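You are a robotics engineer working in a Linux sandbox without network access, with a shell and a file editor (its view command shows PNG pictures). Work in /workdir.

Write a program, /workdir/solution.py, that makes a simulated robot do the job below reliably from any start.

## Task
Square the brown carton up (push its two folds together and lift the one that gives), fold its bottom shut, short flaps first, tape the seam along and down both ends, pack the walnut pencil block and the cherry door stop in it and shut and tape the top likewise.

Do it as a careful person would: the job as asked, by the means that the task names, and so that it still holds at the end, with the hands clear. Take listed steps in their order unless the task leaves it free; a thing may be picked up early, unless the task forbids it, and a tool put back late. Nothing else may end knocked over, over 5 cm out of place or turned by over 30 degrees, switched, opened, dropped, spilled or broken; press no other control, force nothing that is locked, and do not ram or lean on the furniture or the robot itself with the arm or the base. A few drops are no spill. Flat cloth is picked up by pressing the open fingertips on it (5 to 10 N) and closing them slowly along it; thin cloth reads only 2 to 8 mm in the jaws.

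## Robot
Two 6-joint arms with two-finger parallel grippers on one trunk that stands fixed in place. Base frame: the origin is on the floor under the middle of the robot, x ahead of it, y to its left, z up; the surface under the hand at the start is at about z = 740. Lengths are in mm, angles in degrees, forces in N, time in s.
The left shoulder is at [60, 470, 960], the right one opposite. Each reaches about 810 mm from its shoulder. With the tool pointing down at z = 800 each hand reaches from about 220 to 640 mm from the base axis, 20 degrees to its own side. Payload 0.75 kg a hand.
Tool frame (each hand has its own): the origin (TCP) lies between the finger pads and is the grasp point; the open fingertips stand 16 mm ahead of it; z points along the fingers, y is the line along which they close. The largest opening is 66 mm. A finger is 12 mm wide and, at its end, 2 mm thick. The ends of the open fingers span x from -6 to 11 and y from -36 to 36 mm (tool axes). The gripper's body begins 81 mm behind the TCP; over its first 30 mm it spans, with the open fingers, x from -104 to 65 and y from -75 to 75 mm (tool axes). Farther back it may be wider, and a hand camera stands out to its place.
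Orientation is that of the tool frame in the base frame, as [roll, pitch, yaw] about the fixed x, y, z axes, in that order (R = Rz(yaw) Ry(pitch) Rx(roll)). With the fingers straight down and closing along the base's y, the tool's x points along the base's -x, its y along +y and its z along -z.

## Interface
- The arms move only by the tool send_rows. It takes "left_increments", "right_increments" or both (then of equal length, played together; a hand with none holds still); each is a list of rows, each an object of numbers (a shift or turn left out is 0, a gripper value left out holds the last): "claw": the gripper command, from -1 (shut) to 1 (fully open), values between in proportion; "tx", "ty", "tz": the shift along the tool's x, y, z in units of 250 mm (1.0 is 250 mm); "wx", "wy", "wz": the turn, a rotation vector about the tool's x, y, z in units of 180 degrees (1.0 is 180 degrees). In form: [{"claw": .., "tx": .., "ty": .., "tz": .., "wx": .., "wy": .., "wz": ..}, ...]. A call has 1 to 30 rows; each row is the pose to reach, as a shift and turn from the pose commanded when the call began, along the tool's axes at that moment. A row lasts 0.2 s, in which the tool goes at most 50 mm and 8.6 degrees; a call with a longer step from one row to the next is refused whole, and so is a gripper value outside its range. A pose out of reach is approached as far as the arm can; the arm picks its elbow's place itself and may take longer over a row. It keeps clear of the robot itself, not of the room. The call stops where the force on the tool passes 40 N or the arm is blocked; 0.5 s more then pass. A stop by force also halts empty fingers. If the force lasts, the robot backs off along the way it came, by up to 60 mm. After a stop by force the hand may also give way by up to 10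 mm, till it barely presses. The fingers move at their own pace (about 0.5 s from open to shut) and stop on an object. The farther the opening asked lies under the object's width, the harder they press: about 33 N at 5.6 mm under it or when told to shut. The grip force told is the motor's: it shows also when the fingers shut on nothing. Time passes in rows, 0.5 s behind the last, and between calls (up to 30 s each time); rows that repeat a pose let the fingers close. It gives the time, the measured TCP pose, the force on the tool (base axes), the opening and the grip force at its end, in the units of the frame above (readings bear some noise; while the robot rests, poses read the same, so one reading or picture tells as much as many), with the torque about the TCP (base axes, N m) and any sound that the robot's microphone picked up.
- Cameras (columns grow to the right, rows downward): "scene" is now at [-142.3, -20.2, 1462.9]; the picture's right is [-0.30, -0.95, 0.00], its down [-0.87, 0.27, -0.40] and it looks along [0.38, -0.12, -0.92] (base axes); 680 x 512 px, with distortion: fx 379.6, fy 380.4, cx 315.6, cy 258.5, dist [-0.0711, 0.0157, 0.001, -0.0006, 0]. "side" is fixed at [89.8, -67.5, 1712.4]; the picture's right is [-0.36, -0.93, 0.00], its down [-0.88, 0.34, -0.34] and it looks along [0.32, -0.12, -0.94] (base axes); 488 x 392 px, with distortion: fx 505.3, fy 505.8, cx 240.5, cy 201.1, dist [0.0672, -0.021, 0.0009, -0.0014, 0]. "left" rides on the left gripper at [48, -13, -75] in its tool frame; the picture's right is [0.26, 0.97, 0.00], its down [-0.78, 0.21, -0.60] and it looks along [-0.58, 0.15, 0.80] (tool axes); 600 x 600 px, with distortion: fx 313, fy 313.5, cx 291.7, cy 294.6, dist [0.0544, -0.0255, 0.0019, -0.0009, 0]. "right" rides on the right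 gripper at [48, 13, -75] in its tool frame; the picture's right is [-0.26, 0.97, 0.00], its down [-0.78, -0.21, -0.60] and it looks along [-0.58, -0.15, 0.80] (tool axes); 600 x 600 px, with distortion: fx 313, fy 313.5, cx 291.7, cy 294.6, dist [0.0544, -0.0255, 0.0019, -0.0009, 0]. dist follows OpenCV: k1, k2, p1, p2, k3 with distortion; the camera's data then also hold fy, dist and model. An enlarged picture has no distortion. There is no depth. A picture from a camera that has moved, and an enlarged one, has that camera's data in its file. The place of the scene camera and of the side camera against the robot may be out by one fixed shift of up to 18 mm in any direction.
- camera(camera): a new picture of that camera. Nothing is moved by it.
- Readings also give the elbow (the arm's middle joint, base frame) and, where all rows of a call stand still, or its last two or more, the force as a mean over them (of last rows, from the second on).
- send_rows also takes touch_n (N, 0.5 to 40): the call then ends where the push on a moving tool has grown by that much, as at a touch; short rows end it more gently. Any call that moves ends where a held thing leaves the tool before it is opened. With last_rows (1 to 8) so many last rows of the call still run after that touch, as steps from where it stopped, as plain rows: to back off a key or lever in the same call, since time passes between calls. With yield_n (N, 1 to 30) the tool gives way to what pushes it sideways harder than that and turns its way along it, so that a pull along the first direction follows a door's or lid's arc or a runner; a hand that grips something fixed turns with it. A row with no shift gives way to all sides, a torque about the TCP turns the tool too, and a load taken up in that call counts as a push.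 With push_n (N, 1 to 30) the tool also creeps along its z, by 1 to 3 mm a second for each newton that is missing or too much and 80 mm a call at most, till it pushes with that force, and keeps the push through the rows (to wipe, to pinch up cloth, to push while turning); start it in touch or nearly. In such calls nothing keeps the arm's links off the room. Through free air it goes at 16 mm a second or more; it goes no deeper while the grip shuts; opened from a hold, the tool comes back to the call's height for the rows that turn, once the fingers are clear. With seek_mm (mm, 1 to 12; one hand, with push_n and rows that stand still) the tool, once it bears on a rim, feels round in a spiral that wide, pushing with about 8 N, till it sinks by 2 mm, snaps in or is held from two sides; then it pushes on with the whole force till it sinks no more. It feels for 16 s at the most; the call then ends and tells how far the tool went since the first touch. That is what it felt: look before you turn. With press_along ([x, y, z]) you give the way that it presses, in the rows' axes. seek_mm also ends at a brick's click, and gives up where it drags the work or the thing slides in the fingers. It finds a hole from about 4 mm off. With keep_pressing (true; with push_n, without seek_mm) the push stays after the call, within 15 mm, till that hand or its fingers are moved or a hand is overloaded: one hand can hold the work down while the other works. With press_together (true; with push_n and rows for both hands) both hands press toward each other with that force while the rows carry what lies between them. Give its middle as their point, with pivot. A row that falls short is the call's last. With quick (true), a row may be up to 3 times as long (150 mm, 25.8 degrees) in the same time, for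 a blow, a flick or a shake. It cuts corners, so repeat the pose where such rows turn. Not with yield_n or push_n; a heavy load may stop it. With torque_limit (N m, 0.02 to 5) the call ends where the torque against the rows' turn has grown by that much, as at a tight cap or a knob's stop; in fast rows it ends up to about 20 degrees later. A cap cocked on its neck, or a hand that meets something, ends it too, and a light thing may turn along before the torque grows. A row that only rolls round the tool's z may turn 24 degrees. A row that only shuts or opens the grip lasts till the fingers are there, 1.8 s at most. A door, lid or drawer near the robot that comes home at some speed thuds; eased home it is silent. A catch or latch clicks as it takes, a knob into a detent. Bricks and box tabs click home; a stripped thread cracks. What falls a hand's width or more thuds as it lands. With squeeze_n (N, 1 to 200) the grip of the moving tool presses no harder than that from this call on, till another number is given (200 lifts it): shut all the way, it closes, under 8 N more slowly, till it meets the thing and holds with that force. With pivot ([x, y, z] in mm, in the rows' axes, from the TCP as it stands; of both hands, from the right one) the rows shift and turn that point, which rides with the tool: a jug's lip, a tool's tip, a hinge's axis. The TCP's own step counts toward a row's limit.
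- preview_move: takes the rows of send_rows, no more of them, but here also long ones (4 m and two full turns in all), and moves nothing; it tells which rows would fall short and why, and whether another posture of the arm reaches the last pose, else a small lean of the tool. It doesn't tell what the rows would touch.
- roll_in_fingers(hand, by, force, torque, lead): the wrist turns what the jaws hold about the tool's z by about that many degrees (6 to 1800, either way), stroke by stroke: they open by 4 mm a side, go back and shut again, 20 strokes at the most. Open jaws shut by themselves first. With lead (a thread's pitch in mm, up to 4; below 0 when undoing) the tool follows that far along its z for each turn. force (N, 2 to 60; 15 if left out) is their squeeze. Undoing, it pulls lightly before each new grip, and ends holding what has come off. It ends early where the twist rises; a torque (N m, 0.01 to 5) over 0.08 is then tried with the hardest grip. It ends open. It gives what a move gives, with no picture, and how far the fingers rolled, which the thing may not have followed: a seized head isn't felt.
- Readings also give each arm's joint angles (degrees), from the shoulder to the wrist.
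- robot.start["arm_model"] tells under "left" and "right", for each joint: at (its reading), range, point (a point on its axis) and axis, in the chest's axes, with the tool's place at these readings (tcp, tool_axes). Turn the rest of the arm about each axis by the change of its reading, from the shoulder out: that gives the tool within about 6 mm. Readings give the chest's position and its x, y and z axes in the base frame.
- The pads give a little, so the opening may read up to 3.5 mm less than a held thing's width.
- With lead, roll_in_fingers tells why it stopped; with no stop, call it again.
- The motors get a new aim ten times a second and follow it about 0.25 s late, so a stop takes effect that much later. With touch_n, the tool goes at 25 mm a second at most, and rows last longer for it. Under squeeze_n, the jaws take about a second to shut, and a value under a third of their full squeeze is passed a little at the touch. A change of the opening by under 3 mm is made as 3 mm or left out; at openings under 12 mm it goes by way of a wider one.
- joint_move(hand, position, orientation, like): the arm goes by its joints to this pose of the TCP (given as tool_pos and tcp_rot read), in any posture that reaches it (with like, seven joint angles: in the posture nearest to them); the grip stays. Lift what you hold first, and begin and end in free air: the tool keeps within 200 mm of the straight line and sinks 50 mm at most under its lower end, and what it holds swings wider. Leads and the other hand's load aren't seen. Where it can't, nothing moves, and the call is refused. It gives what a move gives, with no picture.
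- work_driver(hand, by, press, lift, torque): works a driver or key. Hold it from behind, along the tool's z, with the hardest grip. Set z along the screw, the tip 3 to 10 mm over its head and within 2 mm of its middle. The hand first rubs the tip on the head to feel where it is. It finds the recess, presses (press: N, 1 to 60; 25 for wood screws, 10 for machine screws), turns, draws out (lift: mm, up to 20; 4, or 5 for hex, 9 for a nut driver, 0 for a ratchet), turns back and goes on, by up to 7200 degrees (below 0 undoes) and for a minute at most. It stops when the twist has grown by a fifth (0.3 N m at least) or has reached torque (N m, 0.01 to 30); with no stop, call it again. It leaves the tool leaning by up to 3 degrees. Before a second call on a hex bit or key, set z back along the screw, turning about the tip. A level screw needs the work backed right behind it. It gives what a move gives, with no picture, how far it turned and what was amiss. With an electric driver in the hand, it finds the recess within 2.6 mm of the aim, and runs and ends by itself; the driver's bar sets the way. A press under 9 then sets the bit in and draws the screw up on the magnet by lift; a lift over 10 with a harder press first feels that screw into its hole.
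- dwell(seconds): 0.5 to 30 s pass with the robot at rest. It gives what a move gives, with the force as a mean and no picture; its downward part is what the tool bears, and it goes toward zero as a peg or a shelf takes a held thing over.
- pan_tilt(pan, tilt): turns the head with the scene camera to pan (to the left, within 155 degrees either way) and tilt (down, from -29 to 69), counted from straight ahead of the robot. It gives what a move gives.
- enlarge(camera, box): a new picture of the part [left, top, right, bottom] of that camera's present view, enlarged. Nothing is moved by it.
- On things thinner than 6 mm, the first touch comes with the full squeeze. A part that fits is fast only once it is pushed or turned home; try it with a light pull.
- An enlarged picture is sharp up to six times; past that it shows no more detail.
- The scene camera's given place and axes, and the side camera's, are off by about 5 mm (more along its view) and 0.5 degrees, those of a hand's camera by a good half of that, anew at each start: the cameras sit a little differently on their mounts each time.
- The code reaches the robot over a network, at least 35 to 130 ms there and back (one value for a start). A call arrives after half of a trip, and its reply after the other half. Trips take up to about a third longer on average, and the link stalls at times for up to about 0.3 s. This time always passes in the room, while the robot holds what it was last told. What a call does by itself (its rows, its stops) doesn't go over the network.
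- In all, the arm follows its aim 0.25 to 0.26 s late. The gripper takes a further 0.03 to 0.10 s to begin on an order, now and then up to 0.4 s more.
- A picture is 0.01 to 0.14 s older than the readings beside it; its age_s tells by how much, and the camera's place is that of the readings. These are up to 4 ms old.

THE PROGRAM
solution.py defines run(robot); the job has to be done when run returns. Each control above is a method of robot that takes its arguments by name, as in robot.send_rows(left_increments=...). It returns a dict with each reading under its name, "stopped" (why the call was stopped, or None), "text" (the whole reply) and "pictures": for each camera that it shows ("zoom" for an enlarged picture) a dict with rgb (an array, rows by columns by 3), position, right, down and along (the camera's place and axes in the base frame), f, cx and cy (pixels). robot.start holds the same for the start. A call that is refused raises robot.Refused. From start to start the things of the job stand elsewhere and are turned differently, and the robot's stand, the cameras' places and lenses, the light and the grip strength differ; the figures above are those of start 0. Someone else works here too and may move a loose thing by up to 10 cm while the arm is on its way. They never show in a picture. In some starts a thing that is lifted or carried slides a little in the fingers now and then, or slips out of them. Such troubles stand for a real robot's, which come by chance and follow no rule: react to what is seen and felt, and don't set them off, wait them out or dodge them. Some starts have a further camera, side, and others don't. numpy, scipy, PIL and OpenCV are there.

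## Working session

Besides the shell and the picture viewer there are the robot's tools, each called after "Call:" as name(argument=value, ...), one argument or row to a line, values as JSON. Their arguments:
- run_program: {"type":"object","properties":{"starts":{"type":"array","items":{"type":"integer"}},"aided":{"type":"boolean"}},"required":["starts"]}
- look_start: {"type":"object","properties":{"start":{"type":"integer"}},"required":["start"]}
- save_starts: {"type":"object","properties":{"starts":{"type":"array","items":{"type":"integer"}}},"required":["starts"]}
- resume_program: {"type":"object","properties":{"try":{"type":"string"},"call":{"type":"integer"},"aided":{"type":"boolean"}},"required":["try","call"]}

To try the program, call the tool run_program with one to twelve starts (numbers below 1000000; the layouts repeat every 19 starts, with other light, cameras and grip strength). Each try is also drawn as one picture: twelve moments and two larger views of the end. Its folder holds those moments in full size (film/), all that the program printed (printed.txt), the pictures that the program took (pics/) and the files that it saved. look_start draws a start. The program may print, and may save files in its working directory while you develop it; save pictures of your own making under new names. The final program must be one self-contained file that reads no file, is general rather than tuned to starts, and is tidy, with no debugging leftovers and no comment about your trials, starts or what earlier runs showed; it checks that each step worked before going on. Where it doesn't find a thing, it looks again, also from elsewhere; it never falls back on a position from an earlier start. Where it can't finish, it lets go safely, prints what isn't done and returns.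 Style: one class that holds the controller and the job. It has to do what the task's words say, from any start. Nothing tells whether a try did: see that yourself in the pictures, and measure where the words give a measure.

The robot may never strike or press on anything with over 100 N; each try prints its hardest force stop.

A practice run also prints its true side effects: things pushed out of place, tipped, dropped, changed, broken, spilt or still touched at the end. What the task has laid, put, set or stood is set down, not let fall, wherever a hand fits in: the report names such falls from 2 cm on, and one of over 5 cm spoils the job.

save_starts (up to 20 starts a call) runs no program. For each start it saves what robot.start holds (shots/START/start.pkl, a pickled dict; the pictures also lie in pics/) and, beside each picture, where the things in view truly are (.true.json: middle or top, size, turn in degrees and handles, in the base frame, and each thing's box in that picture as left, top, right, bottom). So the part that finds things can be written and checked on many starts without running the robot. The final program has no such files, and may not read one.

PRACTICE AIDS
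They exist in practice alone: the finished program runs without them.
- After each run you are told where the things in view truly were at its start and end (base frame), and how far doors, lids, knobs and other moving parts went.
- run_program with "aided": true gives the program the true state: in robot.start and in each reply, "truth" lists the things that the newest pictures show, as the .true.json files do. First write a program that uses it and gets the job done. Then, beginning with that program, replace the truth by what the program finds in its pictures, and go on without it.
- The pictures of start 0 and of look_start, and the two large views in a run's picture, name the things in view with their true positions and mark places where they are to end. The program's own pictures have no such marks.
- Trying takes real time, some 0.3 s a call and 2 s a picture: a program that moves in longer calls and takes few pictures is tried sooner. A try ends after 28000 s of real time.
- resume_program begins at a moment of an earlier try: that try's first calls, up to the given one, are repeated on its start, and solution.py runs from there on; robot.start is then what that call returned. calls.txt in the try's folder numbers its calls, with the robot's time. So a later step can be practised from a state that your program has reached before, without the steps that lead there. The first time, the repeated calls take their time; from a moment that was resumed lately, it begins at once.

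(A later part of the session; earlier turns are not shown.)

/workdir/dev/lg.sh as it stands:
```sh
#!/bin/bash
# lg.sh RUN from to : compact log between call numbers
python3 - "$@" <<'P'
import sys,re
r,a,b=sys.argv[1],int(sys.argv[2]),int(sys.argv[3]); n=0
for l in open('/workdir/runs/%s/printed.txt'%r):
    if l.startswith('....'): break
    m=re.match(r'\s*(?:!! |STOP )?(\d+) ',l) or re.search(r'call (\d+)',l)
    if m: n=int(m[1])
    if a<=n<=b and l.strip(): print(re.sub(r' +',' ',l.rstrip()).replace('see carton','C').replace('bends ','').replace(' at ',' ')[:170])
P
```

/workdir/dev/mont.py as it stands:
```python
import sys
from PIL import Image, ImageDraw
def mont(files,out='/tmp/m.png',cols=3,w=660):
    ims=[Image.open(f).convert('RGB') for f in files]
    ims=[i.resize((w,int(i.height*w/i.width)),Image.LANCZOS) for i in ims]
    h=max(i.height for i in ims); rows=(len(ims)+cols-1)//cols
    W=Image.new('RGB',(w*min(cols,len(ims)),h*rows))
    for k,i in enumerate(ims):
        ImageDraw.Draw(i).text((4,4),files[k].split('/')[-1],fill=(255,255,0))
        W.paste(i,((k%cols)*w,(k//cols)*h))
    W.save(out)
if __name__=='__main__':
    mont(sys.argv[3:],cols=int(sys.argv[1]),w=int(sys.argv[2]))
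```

```bash
cd /workdir; cat src/p7.py src/p9.py; cat dev/dv.py
```

```text
    # ------------------------------------------------------------ packing

    @staticmethod
    def taking(item, along, height, turn, dip=90, lean=0):
        """The poses above and at an item for a grip across it; turn is from its length to where the fingers point."""
        position, R = item['pose']
        bearing = heading(R[:, 0]) + turn
        axes = spin(lean * toward(bearing)) @ pointing(bearing, dip)
        hold = tip_at((position + along * R[:, 0]) * LEVEL + (TABLE + height + 6 * cos(dip)) * UP, axes)
        return [shifted(hold, 30 * UP - 25 * axes[:, 2]), hold]

    def packing_grip(self, item, least=.4):
        """The right hand's way to a grip from straight above at an item's end; None if it has none with such ease."""
        name = item['name']
        way = self.choose('right', (self.taking(item, end, 23, 180 * (end < 0)) for end in ITEMS[name][1:]), (name,), FULL_OPENING)
        return way if way and self.ease('right', way, (name,), FULL_OPENING) > least else None

    def handy_places(self, item):
        """Poses on the table at which the right hand can take an item for packing."""
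        others, (position, R) = self.thing_boxes(item['name']) + [BASE_PLATE], item['pose']
        spots = itertools.product(np.array([0, 10, 20, 40, 60]) + max(250, self.table_edge + 35), range(0, 141, 20))
        for x, y in sorted(spots, key=lambda at: math.dist(at, (270, 50))):
            for turn in sorted(range(-180, 180, 20), key=abs):
                moved = dict(item, pose=(np.array([x, y, position[2]]), spin(turn * UP) @ R))
                cloud = skin(boxes_of(moved))
                if cloud[:, 0].min() > self.table_edge - 25 and distance([cloud], others)[0] > 25 and self.packing_grip(moved, .7):
                    yield moved['pose']

    def hand_over(self, item):
        """Set an item down within the right hand's reach."""
        name, balance, places = item['name'], ITEMS[item['name']][0], list(itertools.islice(self.handy_places(item), 50))
        slants = sorted(itertools.product((90, 70, 55, 42), (0, 10, -10, 20, -20), (0, 10, -10, 20, -20)),
                        key=lambda s: (90 - s[0]) / 3 + abs(s[1]) + 1.3 * abs(s[2]))
        for least, hand, (dip, skew, lean), turn in itertools.product((.7, .2), HANDS, slants, (0, 180)):
            way = self.taking(item, balance, 13, turn + skew, dip, lean)
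            if self.ease(hand, way, (name, 'table'), FULL_OPENING) < least:
                continue
            hold = compose(invert(item['pose']), self.taking(item, balance, 13, turn, dip)[1])
            ends = ([shifted(end, 50 * UP), end] for place in places for end in [compose(place, hold)])
            end = self.choose(hand, ends, (name, 'table'), FULL_OPENING)
            if end:
                break
        else:
            return self.slide_out(item, np.array([max(330, self.table_edge + 80), 110., 0.]))
        self.pick(hand, name, way, FULL_OPENING, 26, 50, balance * AHEAD)
        self.nudge(10, **{hand: 45 * UP})
        self.set_down(hand, end[1])

    def slide_out(self, item, goal):
        """Pull a thing that no hand can take toward a place on the open table, under the shut fingertips."""
        name, (position, R) = item['name'], item['pose']
        cloud, others = skin(boxes_of(item)), self.thing_boxes(name) + [BASE_PLATE]

        def merit(shift):
            room = distance([cloud + share * shift for share in np.linspace(0, 1, 8)], others, 80.)
            risky = room.min() < min(room[0], 12) - 4 or (position + shift)[0] < self.table_edge + 55
            return room[-1] - .4 * norm((position + shift - goal) * LEVEL) - 500 * risky

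        shift = max((far * toward(bearing) for bearing in range(0, 360, 15) for far in (60, 110)), key=merit)
        top = position + {'door stop': -42, 'tape gun': 18}.get(name, 0) * R[:, 0] + (position[2] - TABLE) * UP
        for hand in HANDS:
            way = self.choose(hand, ([touching(point, UP, pointing(bearing, dip)) for point in (top + 40 * UP, top, top + shift, top + shift + 40 * UP)]
                                     for dip in (80, 68, 55, 42) for bearing in range(-150, 151, 20)), (name, 'table'), 0)
            if way:
                break
        else:
            raise RuntimeError('the %s is out of reach' % name)
        self.travel(hand, way[0], 0)
        self.still_there(name)
        self.move(8, **{hand: way[1]})
        felt = self.press(**{hand: -9 * UP})[hand]
        self.move(8, **{hand: shifted(way[2], felt)})
        self.things[name] = dict(item, pose=shifted(item['pose'], shift))
        self.relax(**{hand: way[3]})
        self.park(hand)

    def set_down(self, hand, pose):
        """Bring a held item to the table with the hand at about this pose, and let go."""
        name, held = self.held[hand]
        item = dict(self.things[name], pose=compose(pose, held))
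        pose = compose(grounded(item)['pose'], invert(held))
        self.travel(hand, shifted(pose, 45 * UP))
        self.move(7, {hand: -3 * UP}, **{hand: pose})
        self.held[hand] = None
        self.relax(12, {hand: FULL_OPENING}, **{hand: [pose, pose, shifted(pose, 45 * UP - 30 * pose[1][:, 2])]})
        self.park(hand)

    def lower_in(self, name):
        """Lower the held item into the carton, beside what is in it, till its free end rests on the bottom.
        The hand only just fits between the flaps, so it goes in at the middle and then to the side."""
        flaps = self.flaps()
        far, left, wall = flaps['far']['out'], flaps['left']['out'], flaps['far']['hinge'] * LEVEL + TABLE * UP
        taken = sum((self.things[other]['pose'][0] - wall) @ left for other in self.packed)
        first, last = -np.sign(taken) * np.array([16, 22]) if self.packed else (0, 26)
        way = [tip_at(wall - 37 * far + aside * left + height * UP, pointing(heading(far), 68))
               for aside, height in ((first, 265), (first, 92), (last, 84), (last, 63))]
        self.travel('right', way[0])
        self.still_there('carton')
        self.move(10, right=way[1])
        self.settle('right')
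        self.move(5, right=way[2:])
        self.held['right'] = None
        self.grip(right=FULL_OPENING)
        self.move(12, right=way[2::-1])

    def lies_inside(self, name):
        """Look into the carton with the right hand's camera."""
        carton = self.find('carton')
        middle = middle_of(carton) * LEVEL + TABLE * UP
        self.travel('right', tip_at(middle + 215 * UP, pointing(heading(mouth(carton)['far']['out']), 105)), FULL_OPENING, False)
        view = self.view('right')
        walls = project(view['lens'], self.camera_pose(view), skin(boxes_of(carton)[:4]))
        view['log'] = view['log'] - np.median(sample(view['log'], walls[None]), axis=1)
        for other in self.packed:  # paint it out, or it may pass for this one
            pixels = project(view['lens'], self.camera_pose(view), np.vstack(corners_of(self.things[other])))
            hull = cv2.convexHull(np.rint(pixels).astype(np.int32))
            cv2.polylines(cv2.fillConvexPoly(view['log'], hull, (0, 0, 0)), [hull], True, (0, 0, 0), 5)
        guesses = [dict(guess, pose=shifted(guess['pose'], 2 * CARD * UP), colour=shaded_wood) for guess in ways_to_lie(name, *middle[:2], 0)]
        return self.search(guesses, (32, 80), SEARCH[name][2], view, tilt=4.)

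    def pack(self):
        """Put the items into the carton, the nearer one first."""
        for name in sorted(set(ITEMS) - self.packed, key=lambda name: self.things[name]['pose'][0][0]):
            if name in self.lifted and self.lies_inside(name):
                self.packed.add(name)
                continue
            self.park()
            self.find('carton')
            for _ in range(4):
                way = self.packing_grip(self.find(name, shift=12., turn=8.))
                if way:
                    break
                self.hand_over(self.things[name])
            else:
                raise RuntimeError('the %s does not come within reach' % name)
            self.pick('right', name, way, FULL_OPENING, 26, 50)
            self.lifted.add(name)
            self.nudge(10, right=50 * UP)
            self.lower_in(name)
            if not self.lies_inside(name):
                raise RuntimeError('the %s is not in the carton' % name)
            self.packed.add(name)
        for name in ITEMS:
            self.things.pop(name, None)
        self.park()

    # ------------------------------------------------------------ the job

    def withdraw(self, hand):
        """Take a hand away from what it touches; what it holds, it keeps."""
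        pinching = not self.held[hand] and not self.opening[hand] and self.width(hand) > .8
        self.follow({hand: [self.joints(hand)] * 3}, {hand: np.zeros(3)}, {hand: self.width(hand) + 26} if pinching else None)
        start = self.aim(hand)
        if self.clearances(hand, [self.goal[hand]], self.obstacles(hand))[0] < CLEARANCE:
            ways = [[start, shifted(start, up * UP - back * start[1][:, 2])] for back, up in ((70, 10), (50, 50), (0, 80), (40, 130), (30, 0))]
            tracks = [tracks[hand] for tracks in (self.tracks({hand: way}, 12) for way in ways) if tracks]
            if tracks:
                self.follow({hand: max(tracks, key=lambda track: np.minimum(self.clearances(hand, track, self.obstacles(hand)), 30).mean())})

    def put_away(self):
        """Set down what the hands hold, and take them clear."""
        if self.holds('right') == 'tape gun':
            self.put_gun_back()
        for hand in HANDS:
            if self.held[hand]:
                self.set_down(hand, self.taken_at[hand])
        self.park()

    def back_off(self):
        """After a mishap: come clear of everything, as far as that can be done."""
        for step in [functools.partial(self.withdraw, hand) for hand in ('right', 'left')] + [self.put_away] * 2:
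            try:
                step()
            except (RuntimeError, self.robot.Refused) as trouble:
                print('While backing off:', trouble)

    def plan(self):
        """The stages of the job. Each step first looks at what is left to do, so a stage can be begun again."""
        def sealing(end):
            tape = (self.shut_long_flaps, self.take_gun, self.tape_half)
            return [('fold the short %s flaps' % end, self.crease_short_flaps, self.fold_short_flaps),
                    ('shut the %s and tape half of it' % end, self.fold_near_flap, self.fold_far_flap, *tape),
                    ('put the gun back and check the tape', self.return_gun, self.mend_tail),
                    ('tape the other half of the %s' % end, self.face_untaped_end, *tape),
                    ('put the gun back and check the tape', self.return_gun, self.mend_tail)]

        return [('find the things', self.survey),
                ('calibrate the arms roughly', functools.partial(self.calibrate, 4)),
                ('bring the carton within reach', self.bring_near),
                ('calibrate the arms', functools.partial(self.calibrate, 8)),
                ('square the carton up', self.pop_open, self.square),
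                ('stand the carton on its top', self.stand_up),
                *sealing('bottom'),
                ('turn the carton over', self.roll_over, self.stand_up),
                ('pack the pencil block and the door stop', self.pack),
                *sealing('top'),
                ('leave the top sealed', functools.partial(self.check_seam, 'left', 'right'))]

    def run(self):
        stages = self.plan()
        for k, (words, *steps) in enumerate(stages):
            for _ in range(ATTEMPTS):
                try:
                    for step in steps:
                        step()
                    break
                except (RuntimeError, self.robot.Refused) as trouble:
                    print('Trying to %s: %s' % (words, trouble))
                    self.back_off()
            else:
                print('Not done: ' + '; '.join(stage[0] for stage in stages[k:]))
                return
        print('The carton is packed and taped.')


import pickle, base64, traceback, time
from PIL import Image
np.set_printoptions(precision=1,suppress=True,linewidth=220)
TRUE={'carton':'brown carton','pencil block':'walnut pencil block','door stop':'cherry door stop','tape gun':'red tape gun','leaflet':'carton leaflet'}
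FL=['brown carton left wall']+['brown carton %s %s flap'%(w,e) for e in('bottom','top') for w in('front','back','left','right')]
def ii(v): return str(np.rint(np.asarray(v,float)).astype(int).tolist()).replace(' ','')
class Pk(pickle.Pickler):
    def reducer_override(s,o):
        return (str,('fn',)) if o is shaded_wood else NotImplemented
def dump(o,f): Pk(f).dump(o); f.close()
class Dev(CartonPacker):
    def __init__(s,robot):
        s.n=0; s.truth={}; s.at=(0,0); s.rgb=None; s.k=0
        super().__init__(robot)
        if STATE:
            s.__dict__.update(pickle.loads(base64.b64decode(STATE))); s.at=AT or s.at; s.table_edge=s.table_edge or 250
            if isinstance(s.taped,set): s.taped=dict.fromkeys(s.taped,True)
    def call(s,control,**a):
        s.n+=1; old=s.sounds; r=super().call(control,**a)
        if s.sounds!=old and old[-30:]!=s.sounds[-30:]: print('   ',s.n,s.sounds[len(old):][:80])
        for o in r.get('truth') or []: s.truth[o['name']]=dict(o,n=s.n)
        if control in('camera','enlarge'): s.rgb=r['pictures']['zoom' if control=='enlarge' else a['camera']]['rgb']
        for l in r.get('text','').splitlines():
            if 'out of reach' in l: print('SHORT',s.n,getattr(s,'step_name',''),l[:5],l[l.find('can:')+4:][:110])
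        if r.get('stopped'): print('STOP',s.n,r['stopped'])
        return r
    def view(s,*a,**k):
        v=super().view(*a,**k); v['rgb']=s.rgb; return v
    def overlay(s,v,th,name):
        im=v['rgb'].copy(); p=probe(v,lambda x,_:(th,s.camera_pose(v)),np.zeros(1),np.ones((1,1)))
        if p:
            for uv,t,h in zip(p['pixels'],p['along'],polish([p],np.zeros(1),1.5)[2]):
                a,b=[tuple(((uv+k*t)*16).astype(int).tolist()) for k in(-2,2)]; cv2.line(im,a,b,(0,255,255) if h>.3 else (255,0,255),1,cv2.LINE_AA,4)
        cv2.putText(im,name,(5,20),0,.6,(255,255,0),2); Image.fromarray(im).save('v%s.jpg'%name,quality=88)
    def fitted(s,views,thing,spread):
        r=super().fitted(views,thing,spread); s.last=(views,)+r; return r
    def err(s,th):
        T=s.truth; name=th['name']; t=T.get(TRUE[name])
        if name=='carton':
            P=part_poses(th); e=[P[k][0]-T['brown carton %s wall'%w]['centre'] for k,w in((1,'back'),(2,'left'),(3,'right')) if T.get('brown carton %s wall'%w,{}).get('n',-9)>=s.n-2]
            return 'at %s yaw %d bends %s true %s err %s'%(ii(middle_of(th)),heading(th['pose'][1][:,0]),ii(th['bends']),s.angles(),' '.join(map(ii,e[-2:])))
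        return 'at %s yaw %d'%(ii(th['pose'][0]),heading(th['pose'][1][:,0]))+(' err %s %d tilt %d/%d'%(ii(th['pose'][0]-t['centre']),wrap(heading(th['pose'][1][:,0])-t['yaw'],180),math.degrees(math.acos(np.clip(th['pose'][1][2,2],-1,1))),t['tilt']) if t and t['n']>=s.n-2 else '')
    def brief(s):
        if not WATCH: return s.angles()
        return ' '.join('%s y%d t%d'%(ii(t['centre']),t['yaw'],t.get('tilt',0)) for w in WATCH for t in [s.truth.get(TRUE.get(w,w))] if t and t['n']>=s.n)
    def angles(s): return '['+','.join(str(round(s.truth[k]['now'])) if k in s.truth and s.truth[k]['n']>=s.n-2 else '?' for k in FL)+']'
    def see(s,name,*a,**k):
        guess=s.things[name]; ok=super().see(name,*a,**k); views,th,m=s.last
        if KEEP and (k.get('flaps',0)>5 or not ok): dump(dict(views=[dict(v,log=None) for v in views],guess=guess,k=k,errors=s.errors,true=s.angles()),open('k%04d.pkl'%s.n,'wb'))
        print('  %d see %s %.2f%s'%(s.n,name,m,'' if ok else ' FAIL'),s.err(th))
        for v in views: s.overlay(v,th,'%04d%s'%(s.n,v['camera'][0]))
        return ok
    def search(s,guesses,reach,turns,view,**k):
        ok=super().search(guesses,reach,turns,view,**k); name=guesses[0]['name']
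        print('  %d search %s %s'%(s.n,name,'%.2f '%s.fitted([view],s.things[name],s.slack(s.things[name],.1,.1,.1,.1))[1]+s.err(s.things[name]) if ok else 'FAIL'))
        if view['camera']!='scene' or not ok:
            dump(dict(views=[dict(view,log=None)],guesses=guesses,errors=s.errors,things=s.things),open('q%04d.pkl'%s.n,'wb')); s.overlay(view,s.things[name] if ok else guesses[0],'%04d%s'%(s.n,view['camera'][0]))
        return ok
    def see_gun(s,*a):
        F=s.fitted; best=[]
        def fitted(*b): r=F(*b); best.append((b[0],)+r); return r
        s.fitted=fitted
        try: super().see_gun(*a)
        finally:
            del s.fitted; s.last=max(best,key=lambda b:b[2])
            th=s.last[1]; print('  %d held %.2f'%(s.n,s.last[2]),s.err(th),'in tool',ii(s.held['right'][1][0]),ii(turn_of(s.held['right'][1][1])),'pivot %d'%s.gun_pivot(),'across %d'%compose(invert(s.held['right'][1]),(PADS,np.eye(3)))[0][2],'dip %d'%math.degrees(math.asin(-th['pose'][1][2,0])),'roller',ii(compose(th['pose'],(ROLLER,np.eye(3)))[0]))
            for v in s.last[0]: s.overlay(v,th,'%04d%s'%(s.n,v['camera'][0]))
    def shows_tape(s,view,line,across):
        ok=super().shows_tape(view,line,across); px=project(view['lens'],s.camera_pose(view),line+np.outer((-9,9,-50,50),across)[:,None]); y=sample(view['log'],px)[...,2]
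        print('  %d tape %s %s %s'%(s.n,view['camera'],ok,ii(100*(np.percentile(y,[10,90],axis=1).T-np.median(y[2:])).ravel()))); im=view['rgb'].copy()
        for q in px.reshape(-1,2): cv2.circle(im,tuple(np.rint(q).astype(int).tolist()),1,(0,0,255),-1)
        Image.fromarray(im).save('t%04d%s.jpg'%(s.n,view['camera'][0]),quality=88); return ok
    def calibrate(s,c):
        super().calibrate(c); print('  cal',s.errors[:15],s.errors[15:30],s.errors[30:]); print('  ',s.err(s.things['carton']))
    def follow(s,tracks,push=None,opening=None):
        super().follow(tracks,push,opening)
        if s.step_name in TRACE and sys._getframe(1).f_code.co_name not in('settle',)+(() if 'travel' in PEEK else ('travel',)):
            f=sys._getframe(1)
            while f.f_code.co_name in('move','nudge','bear','grip','relax','press','grasp'): f=f.f_back
            if f.f_code.co_name in QUIET: return
            if GUN and s.holds('right')=='tape gun':
                h=s.held['right']
                try: s.see_gun('right','scene')
                except RuntimeError: pass
                s.held['right']=h
            if PEEK and f.f_code.co_name in PEEK:
                s.call('enlarge',camera='scene',box=BOX); Image.fromarray(s.rgb).save('p%04d.jpg'%s.n,quality=88)
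            print('    %d %s:%d'%(s.n,f.f_code.co_name,f.f_lineno-f.f_code.co_firstlineno),*['%s%s o%s F%s w%.1f'%(h[0].upper(),ii(s.tip(h,s.pose(h))),ii(s.overshoot(h)),ii(s.reading[h+'_ft_force']),s.width(h)) for h in tracks],s.brief() if PEEK and f.f_code.co_name in PEEK else '')
    def move(s,step=12,push=None,opening=None,**ways):
        if sys._getframe(1).f_code.co_name in SPLIT and all(isinstance(w,list) for w in ways.values()):
            for k in range(max(map(len,ways.values()))):
                super().move(step,push,opening,**{h:w[k] for h,w in ways.items()})
        else: super().move(step,push,opening,**ways)
    def save(s,tag):
        d={k:v for k,v in s.__dict__.items() if k not in('robot','rgb','last')}; d['reading']={k:v for k,v in s.reading.items() if k not in('pictures','truth')}
        if s.overview: d['overview']=dict(s.overview,rgb=None,log=np.zeros(s.overview['log'].shape[:2]+(0,)))
        dump(d,open('s_%s.pkl'%tag,'wb'))
    def go(s):
        fails=0
        for i,(words,*steps) in enumerate(s.plan()):
            for attempt in range(ATTEMPTS):
                try:
                    for j,step in enumerate(steps):
                        if (i,j)<s.at: continue
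                        s.at=(i,j); s.step_name=getattr(step,'func',step).__name__; s.save('%d_%d%s'%(i,j,'abcdefgh'[attempt].strip('a'))); print('== %d_%d %s call %d t %.0f cpu %.0f'%(i,j,s.step_name,s.n,s.reading['clock'],time.process_time()))
                        if (i,j)>=UNTIL: return
                        step()
                    break
                except (RuntimeError,s.robot.Refused) as e:
                    s.call('camera',camera='scene'); Image.fromarray(s.rgb).save('fail%04d.jpg'%s.n); fails+=1
                    s.log.append('!! %d %d_%d %s %s %s'%(s.n,i,j,str(e)[:90],' '.join('%s:%d'%(t.name,t.lineno) for t in traceback.extract_tb(e.__traceback__)[1:4]),s.angles())); print(s.log[-1])
                    s.at=(i,0); s.save('fail%d'%s.n)
                    if fails>FAILS: return
                    s.step_name='back_off'; s.back_off()
            else: return
        s.at=(99,0); s.save('end')
    def inspect(s,*hands):
        for h in hands:
            f=mouth(s.things['carton']); m=middle_of(s.things['carton']); out=f[h]['out']; R=pointing(heading(-out),30)
            s.travel(h,tip_at(m+(LONG+70)*out+75*UP,R),FULL_OPENING,False); s.call('camera',camera=h); Image.fromarray(s.rgb).save('wall%04d.jpg'%s.n,quality=90); s.park(h)
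    def report(s):
        print('\n'*3+'.'*1300); print(*s.log,sep='\n'); print('== end at',s.at,'call',s.n,'t %.0f'%s.reading['clock'])
import sys
def run(robot):
    d=Dev(robot); d.log=[]
    try: d.go(); d.inspect(*INSPECT)
    except Exception: d.log.append(traceback.format_exc()[-700:])
    d.report()
```

```bash
cd /workdir; dev/lg.sh 097_start130 0 75; ls runs/097_start130 | head -40; sed -n 1,70p src/p5.py
```

```text
== 0_0 survey call 0 t 0 cpu 1
 5 search leaflet 0.94 [789,-317,875] yaw -93
 6 see leaflet 0.74 [792,-319,872] yaw -94
 7 search carton 0.83 [524,-431,747] yaw -90 [2,0,0,0,0,0,0,0,0] true [2,0,0,0,?,?,0,?,?] err [6,-19,1] [4,-19,1]
 8 C 0.72 [524,-435,746] yaw -91 [2,0,0,0,0,0,0,0,0] true [2,0,0,0,0,?,0,?,?] err [6,-23,-1] [5,-23,-1]
 9 search tape gun 0.65 [498,-696,766] yaw -1 err [9,-23,-3] 0 tilt 0/0
 10 see tape gun 0.63 [497,-698,768] yaw -1 err [8,-25,-1] 0 tilt 0/0
 11 search pencil block 0.84 [580,26,759] yaw 11 err [1,-19,0] 0 tilt 0/0
 12 see pencil block 0.93 [579,25,759] yaw 11 err [0,-20,0] 0 tilt 0/0
 13 search door stop 0.79 [409,50,757] yaw -91 err [1,-21,0] 0 tilt 0/0
 14 see door stop 0.89 [408,50,757] yaw -90 err [0,-21,0] 0 tilt 0/0
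== 1_0 calibrate call 15 t 11 cpu 7
 16 C 0.72 [524,-435,746] yaw -91 [2,0,0,0,0,0,0,0,0] true [2,0,0,0,0,?,0,?,?] err [6,-23,-1] [5,-23,0]
 18 C 0.73 [524,-435,746] yaw -91 [2,0,0,0,1,0,0,0,0] true [2,0,0,0,0,?,0,?,?] err [6,-23,-1] [5,-23,0]
 30 C 0.73 [524,-435,746] yaw -91 [2,0,0,0,1,0,0,1,0] true [2,0,0,0,0,0,0,0,?] err [6,-23,-1] [5,-23,0]
!! 31 1_0 too few good views of the carton calibrate:2082 calibrate:1099 [2,0,0,0,0,?,0,?,?]
== 1_0 calibrate call 33 t 63 cpu 10
 34 C 0.73 [524,-435,746] yaw -91 [2,0,0,0,1,0,0,1,0] true [2,0,0,0,0,?,0,?,?] err [6,-23,-1] [5,-23,0]
 36 C 0.73 [524,-435,746] yaw -91 [2,0,0,0,1,0,0,1,0] true [2,0,0,0,0,?,0,?,?] err [5,-23,0] [5,-23,0]
 48 C 0.73 [524,-435,746] yaw -91 [2,0,0,0,1,0,0,1,0] true [2,0,0,0,0,0,0,0,?] err [5,-23,0] [5,-23,0]
!! 49 1_0 too few good views of the carton calibrate:2082 calibrate:1099 [2,0,0,0,0,?,0,?,?]
== 1_0 calibrate call 51 t 108 cpu 13
 52 C 0.73 [524,-435,746] yaw -91 [2,-1,0,0,1,0,0,1,0] true [2,0,0,0,0,?,0,?,?] err [6,-23,-1] [5,-23,0]
 54 C 0.73 [524,-435,746] yaw -91 [2,-1,0,0,1,0,0,1,0] true [2,0,0,0,0,?,0,?,?] err [5,-23,0] [5,-23,0]
 66 C 0.73 [524,-435,746] yaw -91 [2,-1,0,0,1,0,0,1,0] true [2,0,0,0,0,0,0,0,?] err [5,-23,0] [5,-23,0]
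!! 67 1_0 too few good views of the carton calibrate:2082 calibrate:1099 [2,0,0,0,0,?,0,?,?]
== 1_0 calibrate call 69 t 152 cpu 15
 70 C 0.73 [524,-435,747] yaw -91 [2,-1,0,0,1,0,0,1,0] true [2,0,0,0,0,?,0,?,?] err [5,-23,0] [5,-23,0]
 72 C 0.73 [524,-435,746] yaw -91 [2,-1,0,1,1,0,0,1,0] true [2,0,0,0,0,?,0,?,?] err [5,-23,0] [5,-23,0]
calls.txt
fail0031.jpg
fail0049.jpg
fail0067.jpg
fail0085.jpg
fail0103.jpg
fail0121.jpg
film
film.png
pics
printed.txt
s_0_0.pkl
s_1_0.pkl
s_1_0b.pkl
s_1_0c.pkl
s_1_0d.pkl
s_1_0e.pkl
s_1_0f.pkl
s_fail103.pkl
s_fail121.pkl
s_fail31.pkl
s_fail49.pkl
s_fail67.pkl
s_fail85.pkl
solution.py
v0006s.jpg
v0008s.jpg
v0010s.jpg
v0012s.jpg
v0014s.jpg
v0016s.jpg
v0018s.jpg
v0030s.jpg
v0034s.jpg
v0036s.jpg
v0048s.jpg
v0052s.jpg
v0054s.jpg
v0066s.jpg
v0070s.jpg

    # ------------------------------------------------------------ squaring the carton

    def survey(self):
        self.call('pan_tilt', pan=-12, tilt=52)
        self.park()
        self.view('scene')
        for name in SEARCH:
            self.find(name)
        self.find_table_edge()

    def expect(self, angles):
        self.things['carton'] = bent(self.things['carton'], angles)

    def fold_way(self, hand, carton):
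        """A hand's poses above, beside and at its fold of the flat carton, with its tips on the table."""
        along, floor = carton['pose'][1][:, 0], carton['pose'][0] * LEVEL + TABLE * UP
        if hand == 'left':
            out = -along
            poses = [tip_at(floor - (LONG + 3) * along, pointing(heading(along) + skew, 52, roll))
                     for skew in (10, -10, 28, -28, 42) for roll in (-90, 90)]
        else:
            out = along
            poses = [tip_at(floor + (LONG + 2 * SHORT + 3 + 17 * sin(dip) * .65) * along, pointing(heading(along) + 160, dip), 11)
                     for dip in (56, 66)]
        return self.choose(hand, ([shifted(pose, 12 * out + 35 * UP), shifted(pose, 12 * out), pose] for pose in poses),
                           ('carton', 'table', 'arm'), 0)

    def squaring_ease(self, flat, least=0.):
        """How much room a flat carton has for the hands and for leaning over, up to 1; 0 if no more than the least."""
        merit = distance([skin(boxes_of(bent(flat, {0: shear}))) for shear in (FLAT, 145)], self.thing_boxes('carton')).min() / 25
        for hand in HANDS:
            way = merit > least and self.fold_way(hand, flat)
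            merit = min(merit, self.ease(hand, way, ('carton', 'table', 'arm'), 0)) if way else 0.
        return merit if merit > least else 0.

    def squaring_place(self):
        """The best pose for the flat carton."""
        best, chosen = 0., None
        for x, y in sorted(itertools.product((370, 395, 420), range(-235, 0, 15)), key=lambda at: math.dist(at, (395, -100))):
            flat = lying('carton', x, y, -90)
            merit = self.squaring_ease(flat, best + .1)
            if merit:
                best, chosen = merit, flat['pose']
        if not chosen:
            raise RuntimeError('there is no room to square the carton')
        return chosen

    def sliding_route(self, carton, goal):
        """The poses by which the flat carton slides to a goal, well clear of the other things."""
        middle, others = middle_of(carton), self.thing_boxes('carton')
        turn, shift = turn_of(goal[1] @ carton['pose'][1].T), middle_of(dict(carton, pose=goal)) - middle
        cloud = (skin(boxes_of(carton), 25) - carton['pose'][0]) @ carton['pose'][1]
        routes = [[shifted(swung(carton['pose'], middle, turned * turn), shift * [ahead, aside, 0])
                   for ahead, aside, turned in np.vstack([np.linspace((0, 0, 0), via, 5), np.linspace(via, (1, 1, 1), 5)[1:]])]
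                  for via in itertools.product((.5, 0, 1), repeat=3)]
        return max(routes, key=lambda route: np.round(np.log(np.maximum(
            distance([cloud @ R.T + p for p, R in route], others, 30.), 1)).sum()))

    def drag(self, goal):
        """Slide the flat carton under the shut fingertips; with the right hand alone if the left can't reach it."""
        carton = self.things['carton']

        def way(hand, route, along):
            tips = [(p + along * R[:, 0]) * LEVEL + (TABLE + 3 * CARD) * UP for p, R in route]
            tips = [tips[0] + 45 * UP] + tips + [tips[-1] + 45 * UP]
            return self.choose(hand, ([tip_at(tip, pointing(-np.sign(SHOULDER[hand][1]) * bearing, dip), 11) for tip in tips]
                                      for dip in (62, 50, 40) for bearing in (70, 50, 90)), ('carton', 'table', 'arm'), 0)

        route = self.sliding_route(carton, goal)
```

```bash
cd /workdir; dev/lg.sh 097_start134 60 200 | cut -c1-150 | head -60; sed -n 70,200p src/p5.py
```

```text
 60 C 0.81 [396,-288,747] yaw -61 [2,0,1,-1,0,0,0,-1,0] true [2,0,0,0,?,0,0,0,0] err [2,1,0] [1,0,0]
 68 C 0.82 [396,-288,747] yaw -61 [2,0,1,-1,0,0,0,-1,0] true [2,0,0,0,?,0,0,0,0] err [2,1,0] [1,1,0]
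 80 C 0.76 [401,-281,747] yaw -89 [2,0,1,-1,0,1,0,-1,0] true [2,0,0,0,?,0,0,0,0] err [3,-1,1] [1,-1,0]
== 3_0 calibrate call 80 t 170 cpu 14
 81 C 0.77 [402,-281,747] yaw -89 [2,0,1,-1,0,1,0,-1,0] true [?,?,0,?,?,?,0,?,0] err [3,-1,1]
 102 C 0.77 [401,-281,747] yaw -89 [2,0,1,-1,0,1,0,0,0] true [?,?,0,?,?,?,0,?,0] err [3,-1,1]
 126 C 0.78 [401,-281,747] yaw -89 [3,0,1,-1,0,1,0,0,0] true [?,0,0,?,0,?,0,?,0] err [3,-1,1] [3,0,1]
 cal [-0.2 -0.2 0.2 -0.3 -0.4 1.1 -2.4 -0.4 -1.7 -0.2 -0.5 0.3 -0.2 -0.1 -0. ] [-0.6 -0.2 -0.2 2.6 0.5 1.2 1.8 -1.9 0.7 0.4 0.4 -0.9 -0. -0.2 0. ] [ 1
 [401,-280,747] yaw -89 [2,0,1,-1,0,1,0,-1,0] true [?,0,0,?,0,?,0,?,0] err [2,0,0] [2,1,1]
== 4_0 pop_open call 126 t 302 cpu 21
 127 C 0.77 [400,-279,747] yaw -89 [3,0,1,-1,0,1,0,0,0] true [?,?,0,?,0,?,0,?,0] err [2,1,2] [2,2,1]
 136 C 0.81 [401,-280,746] yaw -89 [3,0,1,-1,0,1,0,0,0] true [2,0,0,0,0,0,0,0,0] err [0,0,1] [3,1,0]
 149 C 0.83 [406,-283,761] yaw -90 [14,0,1,-1,0,1,0,0,0] true [14,0,0,0,0,0,0,0,0] err [3,-1,-3] [4,-1,-1]
== 4_1 square call 156 t 356 cpu 22
 157 C 0.86 [404,-278,772] yaw -88 [23,0,1,-1,0,1,0,0,0] true [23,0,0,0,0,0,0,0,0] err [2,0,0] [4,0,-1]
 161 C 0.86 [404,-278,771] yaw -88 [22,0,0,-1,0,1,0,0,0] true [22,0,0,0,0,0,0,0,0] err [1,0,-1] [3,1,0]
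STOP 171 stopped in row 4 (right hand): the held thing left the tool; the commanded pose is now the measured one
 173 heard: thud
 180 C 0.13 FAIL [400,-205,818] yaw -87 [94,0,0,-1,0,1,0,0,0] true [31,0,0,1,0,1,0,0,0] err [-12,-25,9] [21,-32,48]
 181 search carton 0.67 [428,-182,763] yaw -96 [10,0,1,-1,0,1,0,0,0] true [31,0,0,1,0,1,0,0,0] err [31,-4,-44] [33,-6,-9]
 182 C 0.35 FAIL [414,-175,773] yaw -96 [23,0,1,-1,0,1,0,0,0] true [31,0,0,1,0,1,0,0,0] err [17,3,-35] [18,0,1]
 186 C 0.35 FAIL [416,-176,770] yaw -96 [21,0,1,-1,0,1,0,0,0] true [?,?,0,1,0,?,0,?,0] err [21,0,-20] [21,-1,-1]
 187 search carton 0.66 [427,-181,764] yaw -97 [12,0,1,0,0,1,0,0,0] true [?,?,0,1,0,?,0,?,0] err [31,-8,-38] [31,-5,-7]
 188 C 0.35 FAIL [416,-176,771] yaw -96 [21,0,1,0,0,1,0,0,0] true [?,?,0,1,0,?,0,?,0] err [20,0,-20] [20,-1,-1]
 191 C 0.35 FAIL [416,-176,771] yaw -96 [21,0,1,0,0,1,0,0,0] true [?,?,0,?,0,?,0,?,0] err [21,0,-20] [20,-1,-1]
 192 search carton 0.64 [422,-179,767] yaw -97 [15,0,1,0,0,1,0,-1,0] true [?,?,?,?,?,?,?,?,?] err
 193 C 0.34 FAIL [410,-176,769] yaw -96 [20,0,1,0,0,1,0,-1,0] true [?,?,?,?,?,?,?,?,?] err
!! 196 4_1 the carton is not to be seen square:1296 find:1046 [?,?,?,?,?,?,?,?,?]
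== 4_0 pop_open call 200 t 480 cpu 55
        route = self.sliding_route(carton, goal)
        ways = {'left': way('left', route, -60), 'right': way('right', route, 155)}
        if not all(ways.values()):
            shift = middle_of(dict(carton, pose=goal)) - middle_of(carton)
            ways = {'right': way('right', self.sliding_route(carton, shifted(carton['pose'], shift)), SHORT)}
        if not all(ways.values()):
            raise RuntimeError('the carton is out of reach')
        for hand in ways:
            self.travel(hand, ways[hand][0], 0)
        self.still_there('carton', 8)
        self.move(10, **{hand: ways[hand][1] for hand in ways})
        felt = self.press(**dict.fromkeys(ways, -11 * UP))
        self.move(12, **{hand: [shifted(pose, felt[hand]) for pose in ways[hand][2:-1]] for hand in ways})
        for _ in range(2):  # the soft arms trail behind
            self.nudge(6, **{hand: np.clip(self.tip(hand, ways[hand][-2]) - self.tip(hand, self.pose(hand)), -15, 15) * LEVEL for hand in ways})
        self.things['carton'] = dict(carton, pose=(goal if len(ways) > 1 else shifted(carton['pose'], shift)))
        self.relax(**{hand: ways[hand][-1] for hand in ways})
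        self.park()

    def bring_near(self):
        """Bring the flat carton to where both hands reach its folds."""
        for name in SEARCH:
            self.find(name)
        goal = self.squaring_place()
        for attempt in range(5):
            carton = self.find('carton', shift=12., turn=6.)
            off = self.steps(carton['pose'], goal, 15, 5)
            if off == 1 or off == 2 and attempt > 1 and self.squaring_ease(carton, .8 - .15 * attempt):
                return
            self.drag(goal)
        raise RuntimeError('the carton does not slide into place')

    def pop_open(self):
        """Push the flat carton's folds together and lift the one that gives."""
        if self.find('carton', folds=12.)['bends'][0] > 12:
            return
        if not self.squaring_ease(self.things['carton'], .1):
            self.bring_near()
        along, ways = self.things['carton']['pose'][1][:, 0], {hand: self.fold_way(hand, self.things['carton']) for hand in HANDS}
        if not all(ways.values()):
            raise RuntimeError('the folds are out of reach')
        for hand in HANDS:
            self.travel(hand, ways[hand][0], 0)
        self.still_there('carton', 4)
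        self.move(8, **{hand: ways[hand][1] for hand in HANDS})
        self.press(left=-7 * UP, right=-7 * UP)
        floor = {hand: self.tip(hand, self.pose(hand))[2] for hand in HANDS}

        def skimming(hand, height, share):
            place, R = between(*ways[hand][1:], share)
            return place * LEVEL + (self.aim(hand)[0][2] + .8 * (floor[hand] + height - self.tip(hand, self.pose(hand))[2])) * UP, R

        for heights in ((1.5, 1.5), (1.5, 3.5), (3.5, .5)):
            self.relax(4, **{hand: shifted(self.aim(hand), 4 * UP) for hand in HANDS})
            for share in (0, .2, .4, 1):
                self.move(4, **{hand: skimming(hand, height, share) for hand, height in zip(HANDS, heights)})
            start = self.aim('right')
            for force, lift in ((12, 0), (18, 9), (24, 17), (26, 26)):
                push = force * unit(360 * along + lift * UP)
                self.move(3, {'left': push, 'right': -push}, left=self.aim('left'), right=shifted(start, lift * UP))
            self.expect({0: 10})
            if self.see('carton', folds=8.) and self.things['carton']['bends'][0] > 6:
                break
            self.expect({0: FLAT})
            self.move(3, {'left': 8 * along, 'right': -8 * along}, left=self.aim('left'), right=start)
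        else:
            raise RuntimeError('no fold of the carton gives')

        def lifted(shear):
            return shifted(start, 2 * SHORT * ((cos(shear) - 1) * along + sin(shear) * UP) - 3 * UP)

        for shear, force in ((25, 15), (38, 9), (52, 5), (66, 2)):
            self.move(8, {'left': force * along, 'right': -force * along}, left=self.aim('left'), right=lifted(shear))
        self.bear(left=0 * along)
        self.relax(8, right=[lifted(shear) for shear in (55, 45, 35, 25)] + [shifted(lifted(22), 25 * along + up * UP) for up in (0, 70)])
        self.expect({0: 28})

    def lean_over(self, seconds):
        """Take the lying carton's upper right fold between the right hand's open fingers, and hold its walls
        leaning the other way for a while, so that the folds take a set."""
        carton, peak = self.things['carton'], 134.
        (origin, R), shear = carton['pose'], carton['bends'][0]
        along, braced = R[:, 0], shear < 70

        def at(angle, above=0., back=0., axes=None):
            axes = way[0][1] if axes is None else axes
            inset = 17 + min(9, (13.6 * cos(angle) - CARD) / sin(angle)) - back
            tip = origin + (LONG + 2 * SHORT * cos(angle) - inset) * along + (2 * SHORT * sin(angle) + CARD + above) * UP
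            return tip_at(tip, axes, sideways=12 * np.sign(axes[2, 1]))

        way = self.choose('right', ([at(shear, 45, 50, axes)] + [at(angle, 0, 0, axes) for angle in np.linspace(shear, peak, 5)]
                                    for skew in (170, 155, 185) for roll in (-90, 90)
                                    for axes in [pointing(heading(along) + skew, 45, roll)]), ('carton', 'arm'), 24)
        brace = braced and self.fold_way('left', carton)
        if not way or brace is None:
            raise RuntimeError('the walls are out of reach')
        fetched = braced and self.steps(self.aim('left'), brace[2], 12, 60) > 1
        if fetched:
            self.withdraw('left')
            self.travel('left', brace[0], 0)
        self.travel('right', way[0], 24)
        self.still_there('carton')
        if fetched:
            self.move(6, left=[shifted(pose, 3 * UP) for pose in brace[1:]])
        self.move(10, right=at(shear, 6, 40))
        self.settle('right')
        self.move(6, right=[at(shear, 6, 12), at(shear)])
        for angle, force in ((shear + 10, 10), (55, 7), (72, 6), (88, 5)) if braced else ():
            push = force * unit(2 * (LONG + SHORT * cos(angle)) * along + 2 * SHORT * sin(angle) * UP)
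            self.move(6, {'left': push * LEVEL, 'right': -push}, left=self.aim('left'), right=at(max(angle, shear + 10)))
        self.bear(right=-3 * along - 20 * UP)
        self.expect({0: 90})
        if braced:
            self.relax(20, left=[shifted(self.aim('left'), up * UP - out * along) for out, up in ((12, 10), (50, 110))])
            self.park('left')
        self.move(6, {'right': -12 * UP}, right=[at(98), at(106)])
        self.move(8, {'right': -5 * UP}, right=[at(angle) for angle in np.linspace(106, peak, 5)[1:]])
        self.call('dwell', seconds=seconds)
        self.move(8, {'right': 0 * UP}, right=[at(angle, up, up) for angle, up in zip(np.linspace(peak, 90, 5), (0, 4, 8, 12, 20))])
        self.move(15, right=at(90, 60, 60))

    def square(self):
        """Bend the opened carton's folds until it stays square."""
        for attempt in range(7):
            shear = self.find('carton', folds=12., shift=12.)['bends'][0]
            if shear > 89 - attempt:
                self.squared = True
                return self.park()
            if shear < 12:
                raise RuntimeError('the carton has fallen flat')
            self.lean_over(float(np.clip((90 - shear) / 2, 1, 4 + attempt)))
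```

```bash
cd /workdir; python3 dev/mont.py 3 640 runs/097_start130/fail0031.jpg runs/097_start134/v0161s.jpg runs/097_start134/v0180s.jpg runs/097_start134/v0182s.jpg runs/097_start134/fail0196.jpg runs/097_start134/v0193s.jpg; sed -n 160,182p runs/097_start134/calls.txt | cut -c1-200; sed -n 200,325p src/p5.py
```

```text
160 367.8 s send_rows
161 367.9 s enlarge
162 369.7 s send_rows
163 370.5 s send_rows
164 372.7 s send_rows
165 374.8 s send_rows
166 377.4 s send_rows
167 379.4 s send_rows
168 381.9 s send_rows
169 383.3 s send_rows
170 384.3 s send_rows
171 386.1 s send_rows
172 387.5 s send_rows
173 394.2 s send_rows
174 395.2 s send_rows
175 397.4 s send_rows
176 400.2 s send_rows
177 404.8 s dwell
178 409.0 s send_rows
179 410.4 s send_rows
180 410.5 s enlarge
181 410.8 s camera
182 420.5 s enlarge
            self.lean_over(float(np.clip((90 - shear) / 2, 1, 4 + attempt)))
        raise RuntimeError('the carton does not stay square')

    # ------------------------------------------------------------ turning the carton

    def free_spot(self, wanted, radius, *spared):
        """The place on the table nearest to the wanted one that has so much room around it."""
        shifts = np.array([(x, y, 0) for x in range(-40, 41, 10) for y in range(-100, 101, 10)])
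        room = distance((wanted + shifts)[:, None] + np.outer([TABLE + 15, TABLE + 35], UP), self.thing_boxes(*spared), radius)
        return wanted + shifts[np.argmin(norm(shifts * [1.5, 1, 0]) - 6 * room)]

    def standing_place(self):
        return self.free_spot(np.array([395., -150., 0.]), 160., 'carton')

    def stand_up(self):
        """Pinch the lying carton's upper near flap, lift it till it hangs, and set it down with that mouth up."""
        carton = self.find('carton', folds=2.)
        if abs(carton['pose'][1][2, 1]) > .7:
            return
        ahead = unit(carton['pose'][1][:, 1] * np.sign(carton['pose'][1][0, 1]) * LEVEL)
        left, corners = np.cross(UP, ahead), np.vstack(corners_of(carton))
        grip = max((pose[0] for pose in part_poses(carton)[4:]), key=lambda hinge: hinge @ (UP - ahead)) - 42 * ahead
        depth, axes = ((corners - grip) @ ahead).max(), frame(cos(22) * ahead + sin(22) * left, -left)
        upright = spin(-heading(ahead) * UP) @ spin(90 * left)
        end = (self.standing_place() + upright @ (grip - middle_of(carton))) * LEVEL + (TABLE + depth) * UP

        def at(tilt, share, height):
            return tip_at((grip + share * (end - grip)) * LEVEL + height * UP, spin(-share * heading(ahead) * UP) @ spin(tilt * left) @ axes)

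        start = at(22, 0, grip[2] - 6)
        self.travel('right', shifted(start, 6 * UP - 65 * ahead), FULL_OPENING)
        self.still_there('carton')
        self.move(12, right=start)
        self.move(4, opening={'right': 0.}, right=at(22, 0, grip[2] + 10))
        self.grasp('right', .8, 8)
        self.move(14, right=[at(tilt, share, TABLE + 14 + depth * sin(tilt) + 156 * cos(tilt))
                             for tilt, share in ((22, 0), (35, .25), (50, .5), (70, .8), (90, 1))])
        self.move(5, right=at(90, 1, end[2] - 2))
        self.things['carton'] = dict(carton, pose=(end + upright @ (carton['pose'][0] - grip), upright @ carton['pose'][1]))
        self.grip(right=40.)
        self.nudge(15, right=-75 * self.aim('right')[1][:, 2])
        self.park()
        if abs(self.find('carton', shift=15., turn=6., folds=4.)['pose'][1][2, 1]) < .7:
            raise RuntimeError('the carton does not stand')

    def swivel(self, bearing, place):
        """Turn and shift the shut carton on the table, stroke by stroke, between the two hands' shut fingertips."""
        for stroke in range(8):
            carton = self.find('carton', shift=12., turn=8.)
            middle, now = middle_of(carton), heading(carton['pose'][1][:, 0])
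            left_over, shift = wrap(bearing - now - 60) + 60, (place - middle) * LEVEL
            if abs(left_over) < 6 and norm(shift) < max(20, 11 * stroke):
                return self.park()
            strokes = [(start, np.clip(start + 1.15 * left_over, least, most), (LONG, SHORT)[k % 2] + CARD)
                       for least, most in ((45, 152), (55, 142), (55, 130)) for k in range(4) for start in [(now + 90 * k) % 360] if 35 < start < 160]
            for start, end, half in sorted(strokes, key=lambda s: .05 * abs(s[0] - 100) - (s[1] - s[0]) * np.sign(left_over)):
                def at(hand, dip, share, gap, height):
                    angle, side = start + share * (end - start), np.sign(SHOULDER[hand][1])
                    axes = pointing(-72 + .45 * (angle - 108) if hand == 'left' else 50 + .55 * (angle - 50), dip)
                    return tip_at(middle + share * shift + side * (half + gap) * toward(angle) + height * UP, axes, -6)

                stages = [(0, 24, 70), (0, 20, 8), *((k / 8, 0, 8) for k in range(9)), (1, 20, 8), (1, 30, 80)]
                ways = {hand: self.choose(hand, ([at(hand, dip, *stage) for stage in stages] for dip in dips), ('carton', 'arm'), 0)
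                        for hand, dips in zip(HANDS, ((49, 54, 59), (42, 48)))}
                if all(ways.values()):
                    break
            else:
                raise RuntimeError('the carton cannot be turned here')
            for hand in HANDS:
                self.travel(hand, ways[hand][0], 0)
            self.still_there('carton', 8)
            self.move(12, **{hand: ways[hand][1:3] for hand in HANDS})
            self.bear(left=-7 * toward(start), right=7 * toward(start))
            for first, push in ((3, 7 * toward((start + end) / 2)), (7, 7 * toward(end))):
                self.move(8, {'left': -push, 'right': push}, **{hand: ways[hand][first:first + 4] for hand in HANDS})
            self.things['carton'] = dict(carton, pose=shifted(swung(carton['pose'], middle, .87 * (end - start) * UP), shift))
            self.relax(15, **{hand: ways[hand][-2:] for hand in HANDS})
        raise RuntimeError('the carton does not turn')

    def roll_over(self):
        """Lift the carton between the shut fingertips, beside the tape, and lay it on its side with its mouth to the robot."""
        carton = self.find('carton', shift=12., turn=6.)
        if carton['pose'][1][2, 1] > -.7:
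            return
        middle, flaps = middle_of(carton), mouth(carton)
        left, end = flaps['left']['out'], self.standing_place() + (TABLE + SHORT + CARD) * UP
        top = (middle + end) / 2 * LEVEL + (TABLE + 165) * UP
        stages = [(middle + share * (top - middle), tilt) for share, tilt in ((0, 0), (.5, 0), (.6, 8), (.8, 18), (1, 35), (1, 55))]
        stages += [(top + share * (end - top), tilt) for share, tilt in ((.2, 70), (.45, 82), (.6, 90), (1, 90))]

        def at(hand, axes, place, tilt, gap=0.):
            out, turn = np.sign(SHOULDER[hand][1]) * left, spin(tilt * left)
            point = place + (LONG + CARD + gap) * out + 48 * turn @ flaps['near']['out']
            return touching(point, out, turn @ axes)

        def carried(place, tilt):
            return dict(carton, pose=shifted(swung(carton['pose'], middle, tilt * left), place - middle))

        # The fingertips only hold if they meet the walls nearly square
        slants = [size * (cos(dip) * flaps['far']['out'] - sin(dip) * UP) for size in (.27, .34) for dip in (45, 30, 60)]
        ways = {hand: self.choose(hand, ([at(hand, axes, middle + 30 * UP, 0, 35), at(hand, axes, middle, 0, 20)]
                                         + [at(hand, axes, *stage) for stage in stages]
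                                         + [at(hand, axes, end, 90, 22), at(hand, axes, end + 50 * UP, 90, 40)]
                                         for slant in slants for roll in (0, 180, 40, -40, 140, -140)
                                         for axes in [frame(slant - np.sign(SHOULDER[hand][1]) * left, slant) @ spin(roll * UP)]),
                                  ('carton', 'arm'), 0) for hand in HANDS}
        if not all(ways.values()):
            raise RuntimeError('the carton cannot be rolled over here')
        for hand in HANDS:
            self.travel(hand, ways[hand][0], 0)
        self.still_there('carton')
        self.move(10, **{hand: ways[hand][1:3] for hand in HANDS})
        self.bear(left=-17 * left, right=17 * left)
        self.move(8, **{hand: ways[hand][3] for hand in HANDS})
        self.things['carton'] = carried(*stages[1])
        if not self.see('carton', resting=False, lift=10., tilt=3.) or middle_of(self.things['carton'])[2] < middle[2] + 8:
            self.move(8, **{hand: ways[hand][2] for hand in HANDS})
            self.things['carton'] = carton
            raise RuntimeError('the carton does not come up')
        self.move(10, **{hand: ways[hand][4:-2] for hand in HANDS})
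        self.things['carton'] = carried(end, 90)
        self.relax(10, **{hand: ways[hand][-2:] for hand in HANDS})
        self.park()
        if self.find('carton', shift=15., turn=6.)['pose'][1][2, 1] < -.7:
            raise RuntimeError('the carton did not roll over')
```

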